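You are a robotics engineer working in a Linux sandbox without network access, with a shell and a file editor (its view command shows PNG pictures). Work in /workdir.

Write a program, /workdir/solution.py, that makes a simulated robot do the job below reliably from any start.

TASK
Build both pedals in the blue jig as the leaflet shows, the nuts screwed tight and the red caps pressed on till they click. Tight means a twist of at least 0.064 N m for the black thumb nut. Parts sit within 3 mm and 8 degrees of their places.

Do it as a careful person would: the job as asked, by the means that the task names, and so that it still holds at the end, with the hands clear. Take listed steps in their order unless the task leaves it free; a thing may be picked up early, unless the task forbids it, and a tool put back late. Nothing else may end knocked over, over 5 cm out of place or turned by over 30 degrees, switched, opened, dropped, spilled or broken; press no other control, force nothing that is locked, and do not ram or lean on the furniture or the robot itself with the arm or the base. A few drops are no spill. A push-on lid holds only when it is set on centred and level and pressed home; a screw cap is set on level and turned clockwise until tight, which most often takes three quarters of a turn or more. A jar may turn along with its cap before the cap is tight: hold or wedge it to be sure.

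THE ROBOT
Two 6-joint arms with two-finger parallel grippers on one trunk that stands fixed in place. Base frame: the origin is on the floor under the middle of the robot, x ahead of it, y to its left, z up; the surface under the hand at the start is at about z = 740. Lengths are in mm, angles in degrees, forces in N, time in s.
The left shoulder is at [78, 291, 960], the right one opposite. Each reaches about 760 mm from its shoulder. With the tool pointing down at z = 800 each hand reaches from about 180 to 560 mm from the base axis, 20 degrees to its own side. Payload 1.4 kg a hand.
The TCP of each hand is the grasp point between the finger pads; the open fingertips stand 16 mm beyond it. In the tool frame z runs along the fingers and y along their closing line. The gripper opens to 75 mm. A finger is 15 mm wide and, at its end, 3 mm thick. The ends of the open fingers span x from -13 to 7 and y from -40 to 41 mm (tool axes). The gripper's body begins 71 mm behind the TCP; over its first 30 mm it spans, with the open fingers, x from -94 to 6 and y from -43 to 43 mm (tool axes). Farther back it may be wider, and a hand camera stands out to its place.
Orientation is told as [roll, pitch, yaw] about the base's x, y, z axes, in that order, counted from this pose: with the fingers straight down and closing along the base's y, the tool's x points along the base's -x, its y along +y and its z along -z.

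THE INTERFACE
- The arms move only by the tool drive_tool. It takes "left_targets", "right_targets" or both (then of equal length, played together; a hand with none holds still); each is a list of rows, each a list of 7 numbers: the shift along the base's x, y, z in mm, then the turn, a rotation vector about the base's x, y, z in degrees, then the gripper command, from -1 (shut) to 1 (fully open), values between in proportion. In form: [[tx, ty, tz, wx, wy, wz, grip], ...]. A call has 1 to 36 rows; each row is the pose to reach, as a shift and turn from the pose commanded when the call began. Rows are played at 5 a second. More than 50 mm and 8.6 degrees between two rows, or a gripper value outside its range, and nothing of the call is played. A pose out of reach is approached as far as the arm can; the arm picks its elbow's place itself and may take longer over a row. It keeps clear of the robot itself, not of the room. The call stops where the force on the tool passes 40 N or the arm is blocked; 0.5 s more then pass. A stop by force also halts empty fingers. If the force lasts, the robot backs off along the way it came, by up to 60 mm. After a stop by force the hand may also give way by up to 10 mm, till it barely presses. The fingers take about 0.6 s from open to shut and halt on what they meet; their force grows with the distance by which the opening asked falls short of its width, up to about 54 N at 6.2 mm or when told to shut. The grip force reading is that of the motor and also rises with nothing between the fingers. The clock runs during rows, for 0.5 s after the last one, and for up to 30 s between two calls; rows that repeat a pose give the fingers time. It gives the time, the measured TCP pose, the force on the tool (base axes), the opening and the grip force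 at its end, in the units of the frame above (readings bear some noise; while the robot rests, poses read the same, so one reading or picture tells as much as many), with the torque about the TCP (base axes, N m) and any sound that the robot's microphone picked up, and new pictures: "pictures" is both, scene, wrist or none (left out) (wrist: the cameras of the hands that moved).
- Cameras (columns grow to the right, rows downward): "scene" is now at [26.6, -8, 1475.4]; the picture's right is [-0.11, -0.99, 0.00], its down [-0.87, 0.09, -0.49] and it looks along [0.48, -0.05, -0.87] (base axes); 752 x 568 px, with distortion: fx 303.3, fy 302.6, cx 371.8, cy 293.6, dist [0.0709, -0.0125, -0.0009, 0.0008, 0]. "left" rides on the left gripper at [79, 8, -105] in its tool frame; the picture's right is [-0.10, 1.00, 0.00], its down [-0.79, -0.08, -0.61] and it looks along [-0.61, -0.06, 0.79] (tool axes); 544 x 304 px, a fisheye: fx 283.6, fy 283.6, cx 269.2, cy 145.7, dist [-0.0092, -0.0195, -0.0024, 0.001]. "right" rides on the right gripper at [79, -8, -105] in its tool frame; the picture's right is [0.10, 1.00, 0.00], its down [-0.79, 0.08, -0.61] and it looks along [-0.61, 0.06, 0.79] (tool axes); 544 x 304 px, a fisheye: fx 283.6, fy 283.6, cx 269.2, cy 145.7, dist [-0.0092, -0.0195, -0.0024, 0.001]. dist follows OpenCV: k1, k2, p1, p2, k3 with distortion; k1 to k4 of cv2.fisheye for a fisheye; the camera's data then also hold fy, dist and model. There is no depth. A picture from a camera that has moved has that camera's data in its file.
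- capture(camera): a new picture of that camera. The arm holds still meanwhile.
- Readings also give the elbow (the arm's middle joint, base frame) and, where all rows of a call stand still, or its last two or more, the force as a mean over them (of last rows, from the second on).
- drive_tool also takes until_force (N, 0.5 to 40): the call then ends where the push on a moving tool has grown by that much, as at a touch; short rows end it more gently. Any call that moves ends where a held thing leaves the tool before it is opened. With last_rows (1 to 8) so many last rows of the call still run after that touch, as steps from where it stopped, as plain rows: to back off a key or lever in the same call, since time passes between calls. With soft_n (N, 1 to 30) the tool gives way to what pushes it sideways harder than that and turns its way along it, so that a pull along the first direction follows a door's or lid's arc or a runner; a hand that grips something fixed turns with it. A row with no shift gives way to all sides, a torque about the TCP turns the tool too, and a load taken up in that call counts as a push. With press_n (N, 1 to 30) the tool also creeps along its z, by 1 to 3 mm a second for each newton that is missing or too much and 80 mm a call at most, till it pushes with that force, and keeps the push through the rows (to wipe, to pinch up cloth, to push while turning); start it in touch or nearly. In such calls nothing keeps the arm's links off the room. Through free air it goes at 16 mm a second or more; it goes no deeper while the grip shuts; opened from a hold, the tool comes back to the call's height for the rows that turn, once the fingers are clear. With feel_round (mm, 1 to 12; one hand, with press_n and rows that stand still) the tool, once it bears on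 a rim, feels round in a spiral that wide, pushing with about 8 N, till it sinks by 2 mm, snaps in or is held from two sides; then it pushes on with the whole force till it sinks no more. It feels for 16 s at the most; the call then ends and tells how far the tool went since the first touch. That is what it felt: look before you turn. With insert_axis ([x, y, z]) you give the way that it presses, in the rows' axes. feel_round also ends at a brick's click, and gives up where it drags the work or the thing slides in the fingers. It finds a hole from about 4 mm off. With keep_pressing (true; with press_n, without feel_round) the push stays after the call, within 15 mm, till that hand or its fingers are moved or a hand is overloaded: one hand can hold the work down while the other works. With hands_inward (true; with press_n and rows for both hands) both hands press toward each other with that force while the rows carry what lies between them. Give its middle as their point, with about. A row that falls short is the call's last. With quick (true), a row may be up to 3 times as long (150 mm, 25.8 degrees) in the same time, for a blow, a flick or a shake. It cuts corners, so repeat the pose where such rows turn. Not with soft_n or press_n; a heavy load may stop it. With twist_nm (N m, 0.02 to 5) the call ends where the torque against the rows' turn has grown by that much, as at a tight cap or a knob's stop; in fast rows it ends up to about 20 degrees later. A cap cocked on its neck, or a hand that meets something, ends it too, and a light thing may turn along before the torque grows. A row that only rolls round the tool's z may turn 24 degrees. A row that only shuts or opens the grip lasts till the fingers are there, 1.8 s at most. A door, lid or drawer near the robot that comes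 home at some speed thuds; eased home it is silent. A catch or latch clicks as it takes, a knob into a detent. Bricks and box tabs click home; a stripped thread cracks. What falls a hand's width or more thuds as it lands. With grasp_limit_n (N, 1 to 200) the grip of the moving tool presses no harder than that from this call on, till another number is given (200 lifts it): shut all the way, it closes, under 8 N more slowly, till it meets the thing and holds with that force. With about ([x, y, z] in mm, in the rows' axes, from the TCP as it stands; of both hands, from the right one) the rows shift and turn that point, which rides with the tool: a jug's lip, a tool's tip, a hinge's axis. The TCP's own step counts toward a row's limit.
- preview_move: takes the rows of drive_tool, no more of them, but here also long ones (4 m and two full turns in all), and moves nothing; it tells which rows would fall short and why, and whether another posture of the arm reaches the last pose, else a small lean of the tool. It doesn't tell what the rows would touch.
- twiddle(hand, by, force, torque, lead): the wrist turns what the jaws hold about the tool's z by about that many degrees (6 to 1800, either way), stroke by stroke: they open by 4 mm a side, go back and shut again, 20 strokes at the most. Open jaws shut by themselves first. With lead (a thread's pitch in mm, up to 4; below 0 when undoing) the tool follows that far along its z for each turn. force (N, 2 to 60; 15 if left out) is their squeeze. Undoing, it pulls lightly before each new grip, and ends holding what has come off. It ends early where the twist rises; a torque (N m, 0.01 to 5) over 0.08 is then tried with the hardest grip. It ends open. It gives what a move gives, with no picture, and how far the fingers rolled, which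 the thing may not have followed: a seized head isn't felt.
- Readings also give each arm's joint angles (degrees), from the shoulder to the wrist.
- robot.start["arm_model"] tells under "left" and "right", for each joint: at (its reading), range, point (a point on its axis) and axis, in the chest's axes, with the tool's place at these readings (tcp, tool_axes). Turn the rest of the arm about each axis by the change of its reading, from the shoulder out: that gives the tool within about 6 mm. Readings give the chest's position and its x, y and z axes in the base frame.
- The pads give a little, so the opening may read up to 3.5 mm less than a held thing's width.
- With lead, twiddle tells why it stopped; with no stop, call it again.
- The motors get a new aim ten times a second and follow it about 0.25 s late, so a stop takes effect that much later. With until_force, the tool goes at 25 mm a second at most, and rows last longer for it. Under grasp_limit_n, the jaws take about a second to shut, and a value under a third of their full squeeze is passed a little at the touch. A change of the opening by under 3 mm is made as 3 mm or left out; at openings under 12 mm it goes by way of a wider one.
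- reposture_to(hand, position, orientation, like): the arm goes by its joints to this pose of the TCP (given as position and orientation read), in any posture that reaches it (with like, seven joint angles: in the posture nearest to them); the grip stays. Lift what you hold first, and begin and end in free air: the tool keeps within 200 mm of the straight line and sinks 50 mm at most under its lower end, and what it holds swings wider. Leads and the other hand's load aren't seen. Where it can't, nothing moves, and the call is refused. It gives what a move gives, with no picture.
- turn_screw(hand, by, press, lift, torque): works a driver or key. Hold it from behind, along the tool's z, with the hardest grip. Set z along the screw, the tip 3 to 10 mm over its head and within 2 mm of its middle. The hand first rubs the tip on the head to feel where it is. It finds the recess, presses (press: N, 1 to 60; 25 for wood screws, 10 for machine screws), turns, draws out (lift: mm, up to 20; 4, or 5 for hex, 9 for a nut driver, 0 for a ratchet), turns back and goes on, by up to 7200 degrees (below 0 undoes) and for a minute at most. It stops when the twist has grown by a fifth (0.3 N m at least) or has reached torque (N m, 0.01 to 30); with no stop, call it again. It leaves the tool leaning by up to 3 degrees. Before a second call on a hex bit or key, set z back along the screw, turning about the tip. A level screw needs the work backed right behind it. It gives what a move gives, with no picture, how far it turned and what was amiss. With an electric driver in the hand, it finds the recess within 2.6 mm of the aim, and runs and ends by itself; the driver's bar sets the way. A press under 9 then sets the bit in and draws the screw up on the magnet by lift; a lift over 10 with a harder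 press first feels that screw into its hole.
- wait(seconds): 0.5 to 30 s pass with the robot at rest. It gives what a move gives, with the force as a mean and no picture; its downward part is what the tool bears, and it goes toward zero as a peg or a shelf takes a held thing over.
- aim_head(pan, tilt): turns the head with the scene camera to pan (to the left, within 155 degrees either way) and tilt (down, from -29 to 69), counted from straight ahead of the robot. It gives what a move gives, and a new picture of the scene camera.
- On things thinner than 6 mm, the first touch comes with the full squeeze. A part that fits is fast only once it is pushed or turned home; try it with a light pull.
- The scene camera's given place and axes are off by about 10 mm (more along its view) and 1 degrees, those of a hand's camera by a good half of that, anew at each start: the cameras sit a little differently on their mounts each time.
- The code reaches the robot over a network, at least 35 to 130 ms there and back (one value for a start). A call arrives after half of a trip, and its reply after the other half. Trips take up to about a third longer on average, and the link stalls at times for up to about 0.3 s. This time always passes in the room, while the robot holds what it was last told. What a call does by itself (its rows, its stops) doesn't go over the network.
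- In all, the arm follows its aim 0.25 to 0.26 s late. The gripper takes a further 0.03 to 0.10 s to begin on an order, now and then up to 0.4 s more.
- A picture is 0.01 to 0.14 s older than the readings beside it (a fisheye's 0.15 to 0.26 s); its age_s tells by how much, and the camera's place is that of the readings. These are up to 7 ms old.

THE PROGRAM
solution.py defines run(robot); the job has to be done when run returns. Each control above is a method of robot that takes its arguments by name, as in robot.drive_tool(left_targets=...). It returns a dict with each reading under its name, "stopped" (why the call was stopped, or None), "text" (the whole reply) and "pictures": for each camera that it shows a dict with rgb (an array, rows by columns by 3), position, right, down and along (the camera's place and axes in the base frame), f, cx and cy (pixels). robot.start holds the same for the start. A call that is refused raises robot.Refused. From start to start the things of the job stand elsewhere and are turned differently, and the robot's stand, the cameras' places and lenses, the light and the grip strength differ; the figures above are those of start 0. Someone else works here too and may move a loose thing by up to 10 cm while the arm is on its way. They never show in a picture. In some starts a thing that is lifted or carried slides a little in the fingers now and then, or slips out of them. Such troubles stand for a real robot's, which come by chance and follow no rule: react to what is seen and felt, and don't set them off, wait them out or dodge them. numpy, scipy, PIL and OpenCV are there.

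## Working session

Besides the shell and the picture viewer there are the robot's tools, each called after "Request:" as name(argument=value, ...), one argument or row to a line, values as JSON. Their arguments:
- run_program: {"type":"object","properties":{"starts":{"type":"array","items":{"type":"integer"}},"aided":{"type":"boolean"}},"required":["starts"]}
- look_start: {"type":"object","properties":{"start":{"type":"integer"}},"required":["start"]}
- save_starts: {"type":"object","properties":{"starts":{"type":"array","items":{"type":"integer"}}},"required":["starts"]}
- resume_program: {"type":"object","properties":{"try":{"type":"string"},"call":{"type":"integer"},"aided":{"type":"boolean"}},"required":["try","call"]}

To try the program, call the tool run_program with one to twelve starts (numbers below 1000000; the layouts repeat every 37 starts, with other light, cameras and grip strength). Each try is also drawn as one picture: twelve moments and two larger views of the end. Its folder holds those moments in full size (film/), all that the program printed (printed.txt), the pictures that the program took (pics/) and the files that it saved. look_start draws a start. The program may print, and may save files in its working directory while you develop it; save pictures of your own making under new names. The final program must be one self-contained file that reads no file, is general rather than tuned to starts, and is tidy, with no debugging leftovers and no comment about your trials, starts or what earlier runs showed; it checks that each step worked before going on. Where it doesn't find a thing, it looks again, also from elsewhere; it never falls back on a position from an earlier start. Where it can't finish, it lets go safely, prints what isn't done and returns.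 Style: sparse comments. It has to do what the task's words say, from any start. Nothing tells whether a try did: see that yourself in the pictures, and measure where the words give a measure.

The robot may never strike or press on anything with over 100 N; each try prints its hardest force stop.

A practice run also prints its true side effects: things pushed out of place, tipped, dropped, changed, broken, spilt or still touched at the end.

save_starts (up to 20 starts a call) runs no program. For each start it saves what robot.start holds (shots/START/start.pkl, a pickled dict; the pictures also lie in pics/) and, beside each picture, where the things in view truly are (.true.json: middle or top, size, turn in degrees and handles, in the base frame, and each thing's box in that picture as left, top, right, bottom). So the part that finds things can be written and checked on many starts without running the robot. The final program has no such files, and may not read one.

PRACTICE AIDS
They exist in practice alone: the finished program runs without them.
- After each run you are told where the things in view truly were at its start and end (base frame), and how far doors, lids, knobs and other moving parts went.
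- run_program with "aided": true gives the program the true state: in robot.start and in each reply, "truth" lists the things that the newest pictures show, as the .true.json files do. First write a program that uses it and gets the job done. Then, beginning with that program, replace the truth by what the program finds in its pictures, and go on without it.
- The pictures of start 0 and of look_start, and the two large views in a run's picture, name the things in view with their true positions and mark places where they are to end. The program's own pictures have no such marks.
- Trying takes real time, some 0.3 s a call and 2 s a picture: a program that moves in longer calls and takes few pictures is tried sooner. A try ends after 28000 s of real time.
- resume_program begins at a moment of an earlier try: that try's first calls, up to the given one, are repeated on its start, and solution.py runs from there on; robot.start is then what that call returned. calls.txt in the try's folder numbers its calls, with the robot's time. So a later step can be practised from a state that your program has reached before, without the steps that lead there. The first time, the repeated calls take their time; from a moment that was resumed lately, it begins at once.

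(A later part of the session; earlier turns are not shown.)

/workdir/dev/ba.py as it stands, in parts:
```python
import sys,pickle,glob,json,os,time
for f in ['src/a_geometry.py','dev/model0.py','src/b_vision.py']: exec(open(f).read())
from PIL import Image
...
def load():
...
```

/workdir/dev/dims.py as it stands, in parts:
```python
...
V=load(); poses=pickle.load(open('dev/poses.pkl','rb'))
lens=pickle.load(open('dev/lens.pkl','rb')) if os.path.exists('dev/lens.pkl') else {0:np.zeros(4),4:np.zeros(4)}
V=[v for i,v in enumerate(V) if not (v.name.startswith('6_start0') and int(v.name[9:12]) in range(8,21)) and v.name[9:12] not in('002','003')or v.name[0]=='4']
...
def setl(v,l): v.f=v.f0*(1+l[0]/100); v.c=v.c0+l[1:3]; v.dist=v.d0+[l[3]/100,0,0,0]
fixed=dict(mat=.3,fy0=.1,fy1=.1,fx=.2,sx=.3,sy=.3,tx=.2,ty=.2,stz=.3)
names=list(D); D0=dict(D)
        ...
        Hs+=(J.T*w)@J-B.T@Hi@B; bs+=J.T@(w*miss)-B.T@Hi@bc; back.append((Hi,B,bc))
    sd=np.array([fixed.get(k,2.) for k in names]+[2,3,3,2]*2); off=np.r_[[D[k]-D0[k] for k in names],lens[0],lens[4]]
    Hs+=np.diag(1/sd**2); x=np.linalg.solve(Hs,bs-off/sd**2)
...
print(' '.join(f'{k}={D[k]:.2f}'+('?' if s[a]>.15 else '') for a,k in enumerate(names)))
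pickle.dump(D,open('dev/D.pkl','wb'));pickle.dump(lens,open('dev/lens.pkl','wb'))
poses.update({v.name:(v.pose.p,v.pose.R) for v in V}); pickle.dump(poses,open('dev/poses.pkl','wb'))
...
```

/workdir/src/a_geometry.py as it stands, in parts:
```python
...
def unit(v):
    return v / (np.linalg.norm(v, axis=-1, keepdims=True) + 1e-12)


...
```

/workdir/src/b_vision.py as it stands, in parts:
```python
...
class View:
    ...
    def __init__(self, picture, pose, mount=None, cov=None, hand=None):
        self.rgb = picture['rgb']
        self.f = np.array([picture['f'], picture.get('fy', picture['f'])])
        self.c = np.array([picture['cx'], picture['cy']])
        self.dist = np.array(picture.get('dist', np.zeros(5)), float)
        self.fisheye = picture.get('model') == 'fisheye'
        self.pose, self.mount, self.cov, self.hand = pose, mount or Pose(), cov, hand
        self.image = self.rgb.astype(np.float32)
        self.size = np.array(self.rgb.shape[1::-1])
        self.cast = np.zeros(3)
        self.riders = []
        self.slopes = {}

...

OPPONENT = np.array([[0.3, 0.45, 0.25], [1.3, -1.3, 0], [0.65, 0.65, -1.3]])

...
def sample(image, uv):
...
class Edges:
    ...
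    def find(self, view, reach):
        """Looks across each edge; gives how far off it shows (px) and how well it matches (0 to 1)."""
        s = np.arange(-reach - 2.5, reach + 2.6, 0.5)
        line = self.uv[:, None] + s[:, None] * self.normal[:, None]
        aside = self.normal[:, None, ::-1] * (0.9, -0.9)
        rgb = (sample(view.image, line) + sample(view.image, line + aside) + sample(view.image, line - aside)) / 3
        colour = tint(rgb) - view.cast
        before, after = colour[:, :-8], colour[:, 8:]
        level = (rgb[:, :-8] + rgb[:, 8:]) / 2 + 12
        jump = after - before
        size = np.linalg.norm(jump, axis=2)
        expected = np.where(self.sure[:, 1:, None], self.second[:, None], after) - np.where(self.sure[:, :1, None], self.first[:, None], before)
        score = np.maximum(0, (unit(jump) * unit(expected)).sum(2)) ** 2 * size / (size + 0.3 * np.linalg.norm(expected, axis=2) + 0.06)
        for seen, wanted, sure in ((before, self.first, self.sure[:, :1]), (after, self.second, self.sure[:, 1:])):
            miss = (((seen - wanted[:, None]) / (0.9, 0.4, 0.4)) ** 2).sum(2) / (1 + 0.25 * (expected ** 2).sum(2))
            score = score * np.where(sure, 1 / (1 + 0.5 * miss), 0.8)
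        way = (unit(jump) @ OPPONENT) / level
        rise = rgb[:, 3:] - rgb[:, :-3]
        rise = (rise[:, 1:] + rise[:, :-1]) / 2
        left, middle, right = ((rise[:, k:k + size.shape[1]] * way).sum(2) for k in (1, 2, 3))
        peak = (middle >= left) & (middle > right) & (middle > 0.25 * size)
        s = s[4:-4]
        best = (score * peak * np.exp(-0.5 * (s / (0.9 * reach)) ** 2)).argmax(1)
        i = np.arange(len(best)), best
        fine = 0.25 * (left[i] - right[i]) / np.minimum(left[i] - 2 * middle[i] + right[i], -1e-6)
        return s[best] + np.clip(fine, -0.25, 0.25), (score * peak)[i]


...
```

View /workdir/pics/a.png

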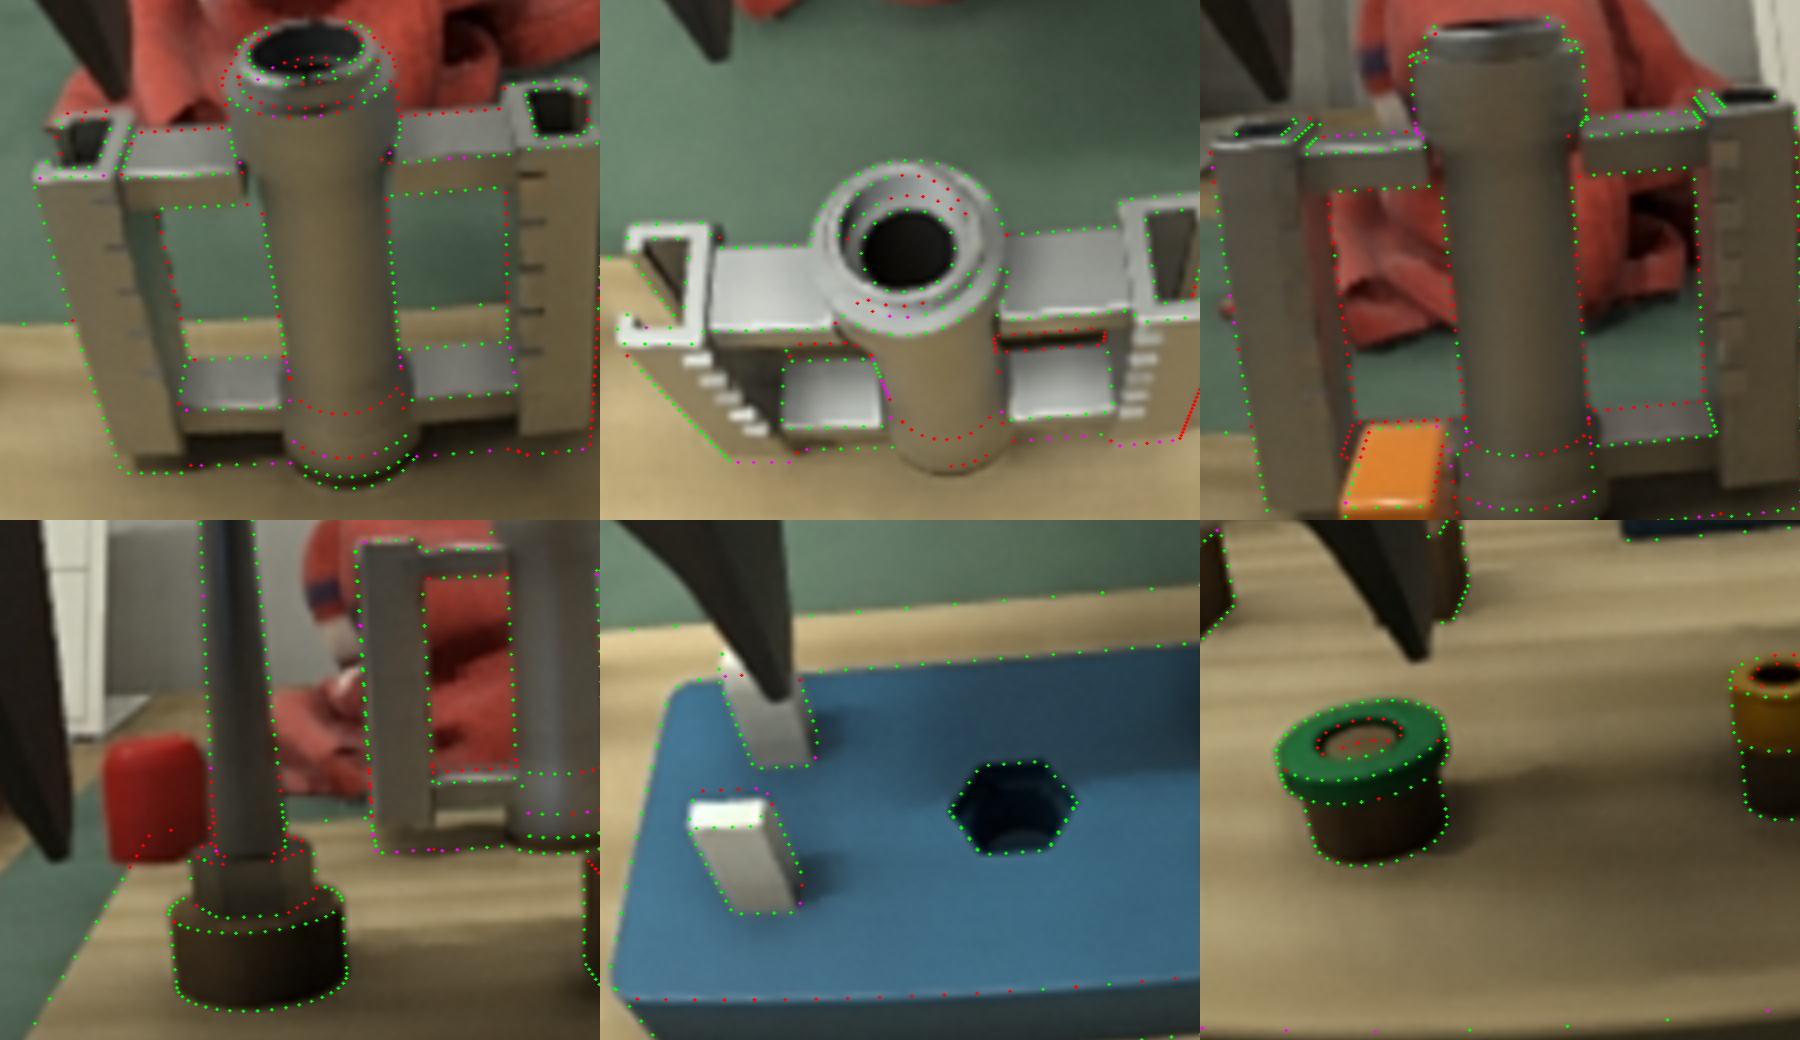

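```bash
cd /workdir && python3 - <<'E'
import re,pickle
s=open('src/b_vision.py').read()
s=s.replace("""        level = (rgb[:, :-8] + rgb[:, 8:]) / 2 + 12
""","""        light = sum(sample(view.light, line + k * aside) for k in (-1, 0, 1)) / 3
""").replace("""        way = (unit(jump) @ OPPONENT) / level
        rise = rgb[:, 3:] - rgb[:, :-3]
""","""        way = (light[:, 8:] - light[:, :-8]) / (light[:, 8:] + light[:, :-8] + 0.004)
        whole = ((light[:, 8:] - light[:, :-8]) * way).sum(2)
        rise = light[:, 3:] - light[:, :-3]
""").replace("(middle > 0.25 * size)","(middle > 0.25 * whole)").replace("""        self.size = np.array(self.rgb""","""        self.light = (self.image / 255) ** GAMMA
        self.size = np.array(self.rgb""").replace("OPPONENT = np","GAMMA = 2.2\nOPPONENT = np")
open('src/b_vision.py','w').write(s)
s=open('dev/dims.py').read()
s=s.replace("[2,3,3,2]*2","[.001]*8").replace("fixed=dict(","GAMMA=float(os.environ.get('G',2.2))\nfor v in V: v.light=(v.image/255)**GAMMA\nfixed=dict(b_a0=.005,b_c0=.005,")
open('dev/dims.py','w').write(s)
D=pickle.load(open('dev/D.pkl','rb')); D.update(b_a0=6.8,b_c0=4,b_z0=9,b_z1=14); pickle.dump(D,open('dev/D.pkl','wb'))
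import os; os.remove('dev/lens.pkl')
E
export OMP_NUM_THREADS=1; G=1.6 python3 dev/dims.py 3,3,2,2,2 | tail -2;  G=2.2 python3 dev/dims.py 3,2,2,2 4_019:175,160 4_023:205,85 4_020:185,160 4_020:30,90 4_023:205,140 4_010:190,130 | tail -2
```

```text
2.0 27447 0.247 {0: array([-0., -0.,  0., -0.]), 4: array([-0.,  0.,  0., -0.])}
bx0=-41.70 bx1=216.49 by=314.09 mat=741.00 jx=149.74 jy=63.97 jhx=31.60 jhy=124.58 jz=771.99 hex=17.17 px0=10.71 px1=16.92 py=36.97 pw=5.04 pz=794.01 rs_l=8.96 rs_b=5.58 rs_g=9.45 rs_s=6.96 rs_n=6.42 stz=762.53 rl=10.58 rb=6.45 rg=11.51 rs=8.52 rn=8.03 hl=6.42 hb=7.48 hg=3.49 hs=5.35 hn=10.50 il=6.01 ib=3.65 ig=6.06 is_=3.64 in_=3.48 fx=87.96 fy0=165.11 fy1=220.00 fa=6.83 fb=3.24 fh=59.60 ha=11.48 hb_=8.02 hz=770.07 sx=102.88 sy=280.01 sr=13.88 sz=764.70 s_hex=17.13 s_h0=11.31 s_h1=19.89 s_r0=5.52 s_z1=24.29? s_z2=89.58? s_r1=3.40 s_z3=110.98? s_r2=2.88 tx=179.66 ty=214.68 tr=12.75 tz=755.97 tpr=9.66 tpz=761.08 b_R=12.94 b_r=10.06 b_z0=9.21? b_z1=12.72? b_z2=61.76? b_z3=64.58 b_z4=75.99 b_lip=10.40 b_cb=8.58 b_cz=73.91 b_in=6.52 b_ax=6.61 b_a0=6.80 b_a1=12.57 b_a2=57.19 b_a3=63.21 b_y0=30.11 b_y1=43.13 b_x=9.67 b_c0=4.00 b_c1=65.83 b_wy0=33.16 b_wy1=40.62 b_wx=7.26 b_lx=5.10 c_r=13.00? c_h=28.00? c_h1=23.00? c_r1=10.50?
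2.0 27316 0.251 {0: array([-0., -0.,  0., -0.]), 4: array([-0.,  0., -0., -0.])}
bx0=-41.63 bx1=216.44 by=314.07 mat=740.85 jx=149.73 jy=63.98 jhx=31.66 jhy=124.65 jz=772.12 hex=17.41 px0=10.75 px1=16.88 py=36.97 pw=5.00 pz=794.10 rs_l=9.04 rs_b=5.66 rs_g=9.53 rs_s=7.05 rs_n=6.53 stz=762.64 rl=10.61 rb=6.49 rg=11.56 rs=8.54 rn=8.11 hl=6.34 hb=7.42 hg=3.53 hs=5.30 hn=10.44 il=6.01 ib=3.75 ig=6.17 is_=3.62 in_=3.62 fx=87.94 fy0=165.11 fy1=220.00 fa=6.85 fb=3.28 fh=59.67 ha=11.53 hb_=8.07 hz=770.25 sx=102.86 sy=280.01 sr=13.95 sz=764.90 s_hex=17.11 s_h0=11.35 s_h1=20.01 s_r0=5.59 s_z1=24.07? s_z2=89.83? s_r1=3.45 s_z3=111.08? s_r2=2.93 tx=179.64 ty=214.69 tr=12.80 tz=756.13 tpr=9.66 tpz=761.24 b_R=12.90 b_r=10.10 b_z0=9.09? b_z1=11.71? b_z2=62.08? b_z3=64.34 b_z4=75.92 b_lip=10.40 b_cb=8.63 b_cz=73.75 b_in=6.65 b_ax=6.55 b_a0=6.80 b_a1=12.46 b_a2=57.07 b_a3=63.13 b_y0=30.10 b_y1=43.15 b_x=9.66 b_c0=4.00 b_c1=65.78 b_wy0=33.08 b_wy1=40.66 b_wx=7.34 b_lx=5.10 c_r=13.00? c_h=28.00? c_h1=23.00? c_r1=10.50?
```

View /workdir/pics/a.png

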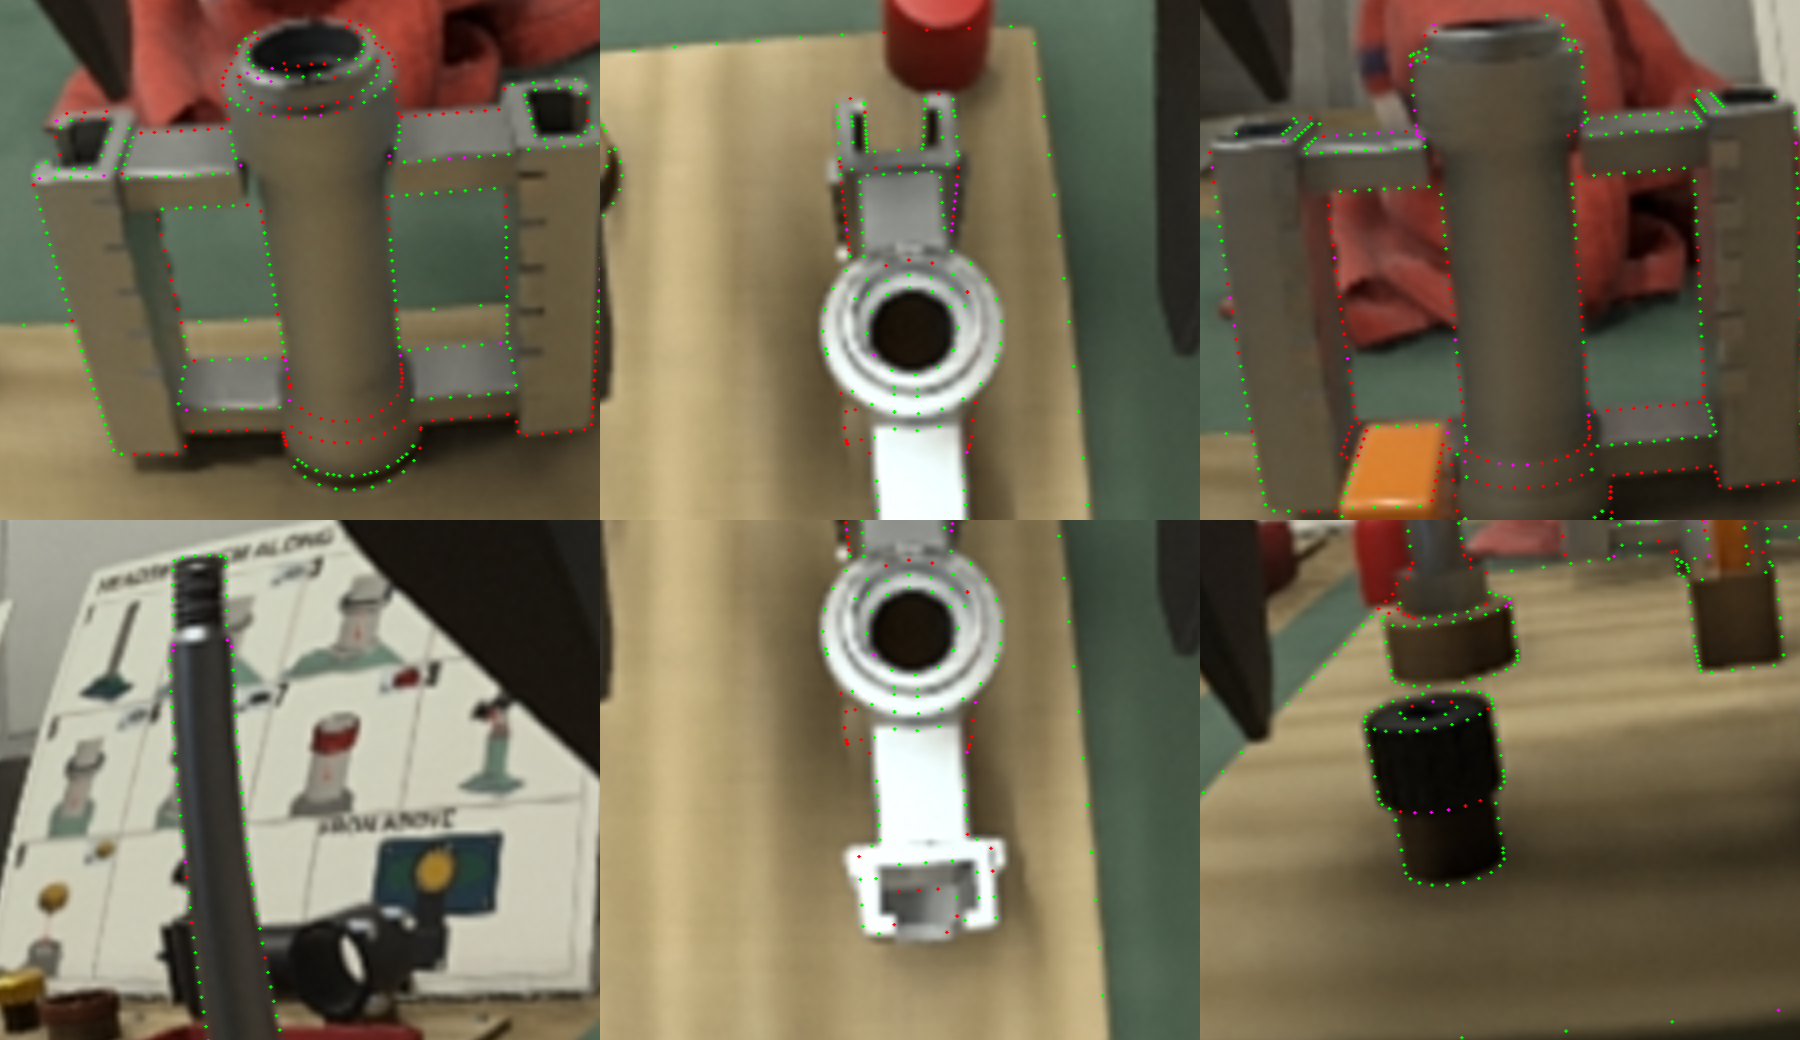

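```bash
cd /workdir && ls -la . src dev && cat src/a_geometry.py
```

```text
.:
total 80
drwxr-xr-x  8 agent agent 4096 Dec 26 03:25 .
drwxr-xr-x 22 root  root  4096 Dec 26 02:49 ..
drwxr-xr-x  2 agent agent 4096 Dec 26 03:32 dev
-rw-r--r--  1 agent agent  983 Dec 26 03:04 mont.py
drwxr-xr-x  2 agent agent 4096 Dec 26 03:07 pics
drwxr-xr-x 14 agent agent 4096 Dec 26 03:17 runs
drwxr-xr-x 39 agent agent 4096 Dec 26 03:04 shots
-rw-r--r--  1 agent agent 3428 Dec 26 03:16 solution.py
drwxr-xr-x  2 agent agent 4096 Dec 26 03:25 src
drwxr-xr-x  3 agent agent 4096 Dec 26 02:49 start0
-rw-r--r--  1 agent agent  853 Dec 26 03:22 sv.py
-rw-r--r--  1 agent agent 1139 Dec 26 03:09 t1.py
-rw-r--r--  1 agent agent  560 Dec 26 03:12 t2.py
-rw-r--r--  1 agent agent  816 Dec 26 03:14 t3.py
-rw-r--r--  1 agent agent  647 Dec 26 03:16 t4.py
-rw-r--r--  1 agent agent 1358 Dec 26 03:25 t5.py
-rw-r--r--  1 agent agent  612 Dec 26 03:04 tab.py
-rw-r--r--  1 agent agent  680 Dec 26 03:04 tab2.py
-rw-r--r--  1 agent agent  673 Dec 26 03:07 v.py

dev:
total 72
drwxr-xr-x 2 agent agent  4096 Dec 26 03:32 .
drwxr-xr-x 8 agent agent  4096 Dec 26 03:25 ..
-rw-r--r-- 1 agent agent  1419 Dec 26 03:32 D.pkl
-rw-r--r-- 1 agent agent  3012 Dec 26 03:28 ba.py
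-rw-r--r-- 1 agent agent  1605 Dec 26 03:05 base.py
-rw-r--r-- 1 agent agent  3631 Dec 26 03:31 dims.py
-rw-r--r-- 1 agent agent  5513 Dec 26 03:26 fingerba.py
-rw-r--r-- 1 agent agent  3305 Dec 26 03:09 geo.py
-rw-r--r-- 1 agent agent   250 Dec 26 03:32 lens.pkl
-rw-r--r-- 1 agent agent  4858 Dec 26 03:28 model0.py
-rw-r--r-- 1 agent agent  6349 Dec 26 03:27 mounts.pkl
-rw-r--r-- 1 agent agent 12413 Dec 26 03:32 poses.pkl

src:
total 36
drwxr-xr-x 2 agent agent  4096 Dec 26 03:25 .
drwxr-xr-x 8 agent agent  4096 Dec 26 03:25 ..
-rw-r--r-- 1 agent agent  9367 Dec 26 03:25 a_geometry.py
-rw-r--r-- 1 agent agent 15291 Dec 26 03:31 b_vision.py
import copy

import cv2
import numpy as np
from scipy.spatial import ConvexHull

X, Y, Z = np.eye(3)


def unit(v):
    return v / (np.linalg.norm(v, axis=-1, keepdims=True) + 1e-12)


def rot(w):
    return cv2.Rodrigues(np.asarray(w, float))[0]


def rotvec(R):
    w = np.array([R[2, 1] - R[1, 2], R[0, 2] - R[2, 0], R[1, 0] - R[0, 1]]) / 2
    s, c = np.linalg.norm(w), (np.trace(R) - 1) / 2
    if c < -0.99:
        return cv2.Rodrigues(np.ascontiguousarray(R))[0].ravel()
    return w if s < 1e-9 else w * np.arctan2(s, c) / s


def turn(axis, degrees):
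    return rot(np.asarray(axis, float) * np.radians(degrees))


def angle(a, b):
    return float(np.degrees(np.arccos(np.clip(unit(a) @ unit(b), -1, 1))))


def wrap(degrees, period=360):
    return (degrees + period / 2) % period - period / 2


def swing(a, b):
    """The shortest rotation that takes direction a to direction b."""
    return turn(unit(np.cross(a, b)), angle(a, b))


def square(R):
    u, _, v = np.linalg.svd(R)
    return u @ v


def spread(shift, degrees):
    """Covariance of a pose from standard deviations in mm and degrees."""
    return np.diag(np.r_[np.broadcast_to(shift, 3), np.radians(np.broadcast_to(degrees, 3))] ** 2)


def lever(r):
    """Maps a small motion (shift, turn) about one point to that about a point r away."""
    A = np.eye(6)
    A[:3, 3:] = [[0, r[2], -r[1]], [-r[2], 0, r[0]], [r[1], -r[0], 0]]
    return A


def both(R):
    return np.kron(np.eye(2), R)


class Pose:
    def __init__(self, p=(0, 0, 0), R=None):
        self.p = np.array(p, float)
        self.R = np.eye(3) if R is None else R

    def __matmul__(self, other):
        if isinstance(other, Pose):
            return Pose(self.p + self.R @ other.p, self.R @ other.R)
        return np.asarray(other, float) @ self.R.T + self.p

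    def inv(self):
        return Pose(-self.p @ self.R, self.R.T)

    def local(self, points):
        return (points - self.p) @ self.R

    def moved(self, x):
        return Pose(self.p + x[:3], rot(x[3:]) @ self.R)

    def shifted(self, d):
        return Pose(self.p + d, self.R)

    def turned(self, R, about):
        return Pose(about + R @ (self.p - about), R @ self.R)

    def minus(self, other):
        return np.r_[self.p - other.p, rotvec(self.R @ other.R.T)]

    @property
    def axis(self):
        return self.R[:, 2]

    @property
    def yaw(self):
        return float(np.degrees(np.arctan2(self.R[1, 0] - self.R[0, 1], self.R[0, 0] + self.R[1, 1])))


class Block:
    """A convex solid, given by its corners."""

    def __init__(self, corners, stuff, seen=True):
        self.corners = np.array(corners, float)
        self.stuff, self.seen = stuff, seen
        hull = ConvexHull(self.corners)
        eq = hull.equations
        self.planes = eq[np.unique(np.round(eq, 4) + 0.0, axis=0, return_index=True)[1]]
        edges = {}
        for i, (face, around) in enumerate(zip(hull.simplices, hull.neighbors)):
            for k, j in enumerate(around):
                if eq[i, :3] @ eq[j, :3] < 0.9999:
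                    edges[tuple(sorted(np.delete(face, k)))] = (eq[i], eq[j])
        order = sorted(edges)
        self.ends = self.corners[np.array(order)]
        self.sides = np.array([edges[e] for e in order])
        self.centre = (self.corners.min(0) + self.corners.max(0)) / 2
        self.radius = np.linalg.norm(self.corners - self.centre, axis=1).max()
        self.outlines = {}

    def outline(self, eye, step):
        if step not in self.outlines:
            span = self.ends[:, 1] - self.ends[:, 0]
            count = np.maximum(1, np.linalg.norm(span, axis=1) / step + 0.13).astype(int)
            edge = np.repeat(np.arange(len(count)), count)
            t = np.concatenate([(np.arange(n) + 0.5) / n for n in count])
            self.outlines[step] = self.ends[edge, 0] + span[edge] * t[:, None], unit(span)[edge], edge
        points, tangents, edge = self.outlines[step]
        return points, tangents, ((self.sides @ np.r_[eye, 1]).max(1) > 0)[edge]

    def cast(self, eye, rays):
        slope = rays @ self.planes[:, :3].T
        slope[np.abs(slope) < 1e-12] = 1e-12
        t = -(self.planes @ np.r_[eye, 1]) / slope
        entry = np.where(slope < 0, t, -np.inf)
        face, near = entry.argmax(1), entry.max(1)
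        near[(near > np.where(slope > 0, t, np.inf).min(1)) | (near < 0)] = np.inf
        return near, self.planes[face, :3], np.full(len(rays), self.stuff)

    def distance(self, points):
        out = points @ self.planes[:, :3].T + self.planes[:, 3]
        if len(self.planes) == 6:
            return np.where(out.max(1) > 0, np.linalg.norm(np.maximum(out, 0), axis=1), out.max(1))
        return out.max(1)

    def skin(self, step):
        return self.outline(self.centre, step)[0]


def box(x, y, z, stuff, seen=True):
    return Block([(a, b, c) for a in x for b in y for c in z], stuff, seen)


def prism(polygon, z, stuff):
    return Block([(a, b, c) for a, b in polygon for c in z], stuff)


def hexagon(flats, x=0.0, y=0.0):
    a = np.radians(np.arange(30, 390, 60))
    return np.c_[np.cos(a), np.sin(a)] * flats / np.sqrt(3) + (x, y)


class Turned:
    """A solid of revolution about z. Its profile runs (r, z[, stuff]) from the bottom outward, up and back in."""

    def __init__(self, profile, stuff, at=(0, 0), seen=True):
        self.at = np.array([at[0], at[1], 0.0])
        self.seen = seen
        self.stuffs = np.array([p[2] if len(p) > 2 else stuff for p in profile[:-1]])
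        self.profile = np.array([p[:2] for p in profile], float)
        (self.r0, self.z0), (self.r1, self.z1) = self.profile[:-1].T, self.profile[1:].T
        self.normal = unit(np.c_[self.z1 - self.z0, self.r0 - self.r1])
        self.flat = np.abs(self.z1 - self.z0) < 1e-9
        self.slope = (self.r1 - self.r0) / np.where(self.flat, 1, self.z1 - self.z0)
        self.low, self.high = self.profile[:, 1].min(), self.profile[:, 1].max()
        self.width = self.profile[:, 0].max()
        self.centre = self.at + Z * (self.low + self.high) / 2
        self.radius = np.hypot(self.width, (self.high - self.low) / 2)
        self.outlines = {}

    def outline(self, eye, step):
        if step not in self.outlines:
            rims = self.profile[:-1] if (self.profile[0] == self.profile[-1]).all() else self.profile
            points, tangents = [], []
            for r, z in rims[rims[:, 0] > 0]:
                a = np.linspace(0, 2 * np.pi, 4 * max(2, int(1.6 * r / step + 0.37)), endpoint=False)
                points.append(np.c_[r * np.cos(a), r * np.sin(a), 0 * a + z])
                tangents.append(np.c_[-np.sin(a), np.cos(a), 0 * a])
            count = np.where(self.flat | (self.z1 < self.z0), 0, (self.z1 - self.z0) / step + 0.63).astype(int)
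            k = np.repeat(np.arange(len(count)), count)
            t = np.concatenate([(np.arange(n) + 0.5) / max(n, 1) for n in count])
            self.outlines[step] = np.vstack(points), np.vstack(tangents), k, t
        points, tangents, k, t = self.outlines[step]
        e = eye - self.at
        z = self.z0[k] + t * (self.z1 - self.z0)[k]
        r = self.r0[k] + t * (self.r1 - self.r0)[k]
        c = (r + self.slope[k] * (e[2] - z)) / (np.hypot(e[0], e[1]) + 1e-9)
        half = np.arccos(np.clip(c, -1, 1))
        a = np.arctan2(e[1], e[0]) + np.r_[half, -half]
        r, z, s = np.tile(r, 2), np.tile(z, 2), np.tile(self.slope[k], 2)
        valid = np.r_[np.ones(len(points), bool), np.tile(np.abs(c) < 1, 2)]
        points = np.vstack([points, np.c_[r * np.cos(a), r * np.sin(a), z]])
        tangents = np.vstack([tangents, unit(np.c_[s * np.cos(a), s * np.sin(a), 1 + 0 * a])])
        return points + self.at, tangents, valid

    def cast(self, eye, rays):
        e = eye - self.at
        dx, dy, dz = rays.T[:, :, None]
        r_eye = self.r0 + self.slope * (e[2] - self.z0)
        a = dx * dx + dy * dy - (self.slope * dz) ** 2 + 1e-12
        b = e[0] * dx + e[1] * dy - r_eye * self.slope * dz
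        disc = b * b - a * (e[0] ** 2 + e[1] ** 2 - r_eye ** 2)
        t = (-b - np.sign(self.z1 - self.z0) * np.sqrt(np.maximum(disc, 0))) / a
        t = np.where(self.flat, (self.z0 - e[2]) / (dz + 1e-12), t)
        x, y, z = e[0] + t * dx, e[1] + t * dy, e[2] + t * dz
        r = np.hypot(x, y)
        inside = np.where(self.flat, (r - self.r0) * (r - self.r1) <= 0,
                          (disc > 0) & ((z - self.z0) * (z - self.z1) <= 0))
        t = np.where(inside & (t > 0), t, np.inf)
        k, i = t.argmin(1), np.arange(len(rays))
        radial = self.normal[k, 0] / (r[i, k] + 1e-9)
        return t[i, k], np.c_[x[i, k] * radial, y[i, k] * radial, self.normal[k, 1]], self.stuffs[k]

    def distance(self, points):
        q = points - self.at
        r, z = np.hypot(q[:, 0], q[:, 1])[:, None], q[:, 2:]
        dr, dz = self.r1 - self.r0, self.z1 - self.z0
        t = np.clip(((r - self.r0) * dr + (z - self.z0) * dz) / (dr * dr + dz * dz), 0, 1)
        gap = np.hypot(r - self.r0 - t * dr, z - self.z0 - t * dz).min(1)
        crossed = ((self.z0 > z) != (self.z1 > z)) & (self.r0 + self.slope * (z - self.z0) > r)
        return np.where(crossed.sum(1) % 2 == 1, -gap, gap)

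    def skin(self, step):
        sides = [self.outline(self.centre + 1e4 * d, step) for d in (X, Y)]
        return np.vstack([p[ok] for p, _, ok in sides])
```

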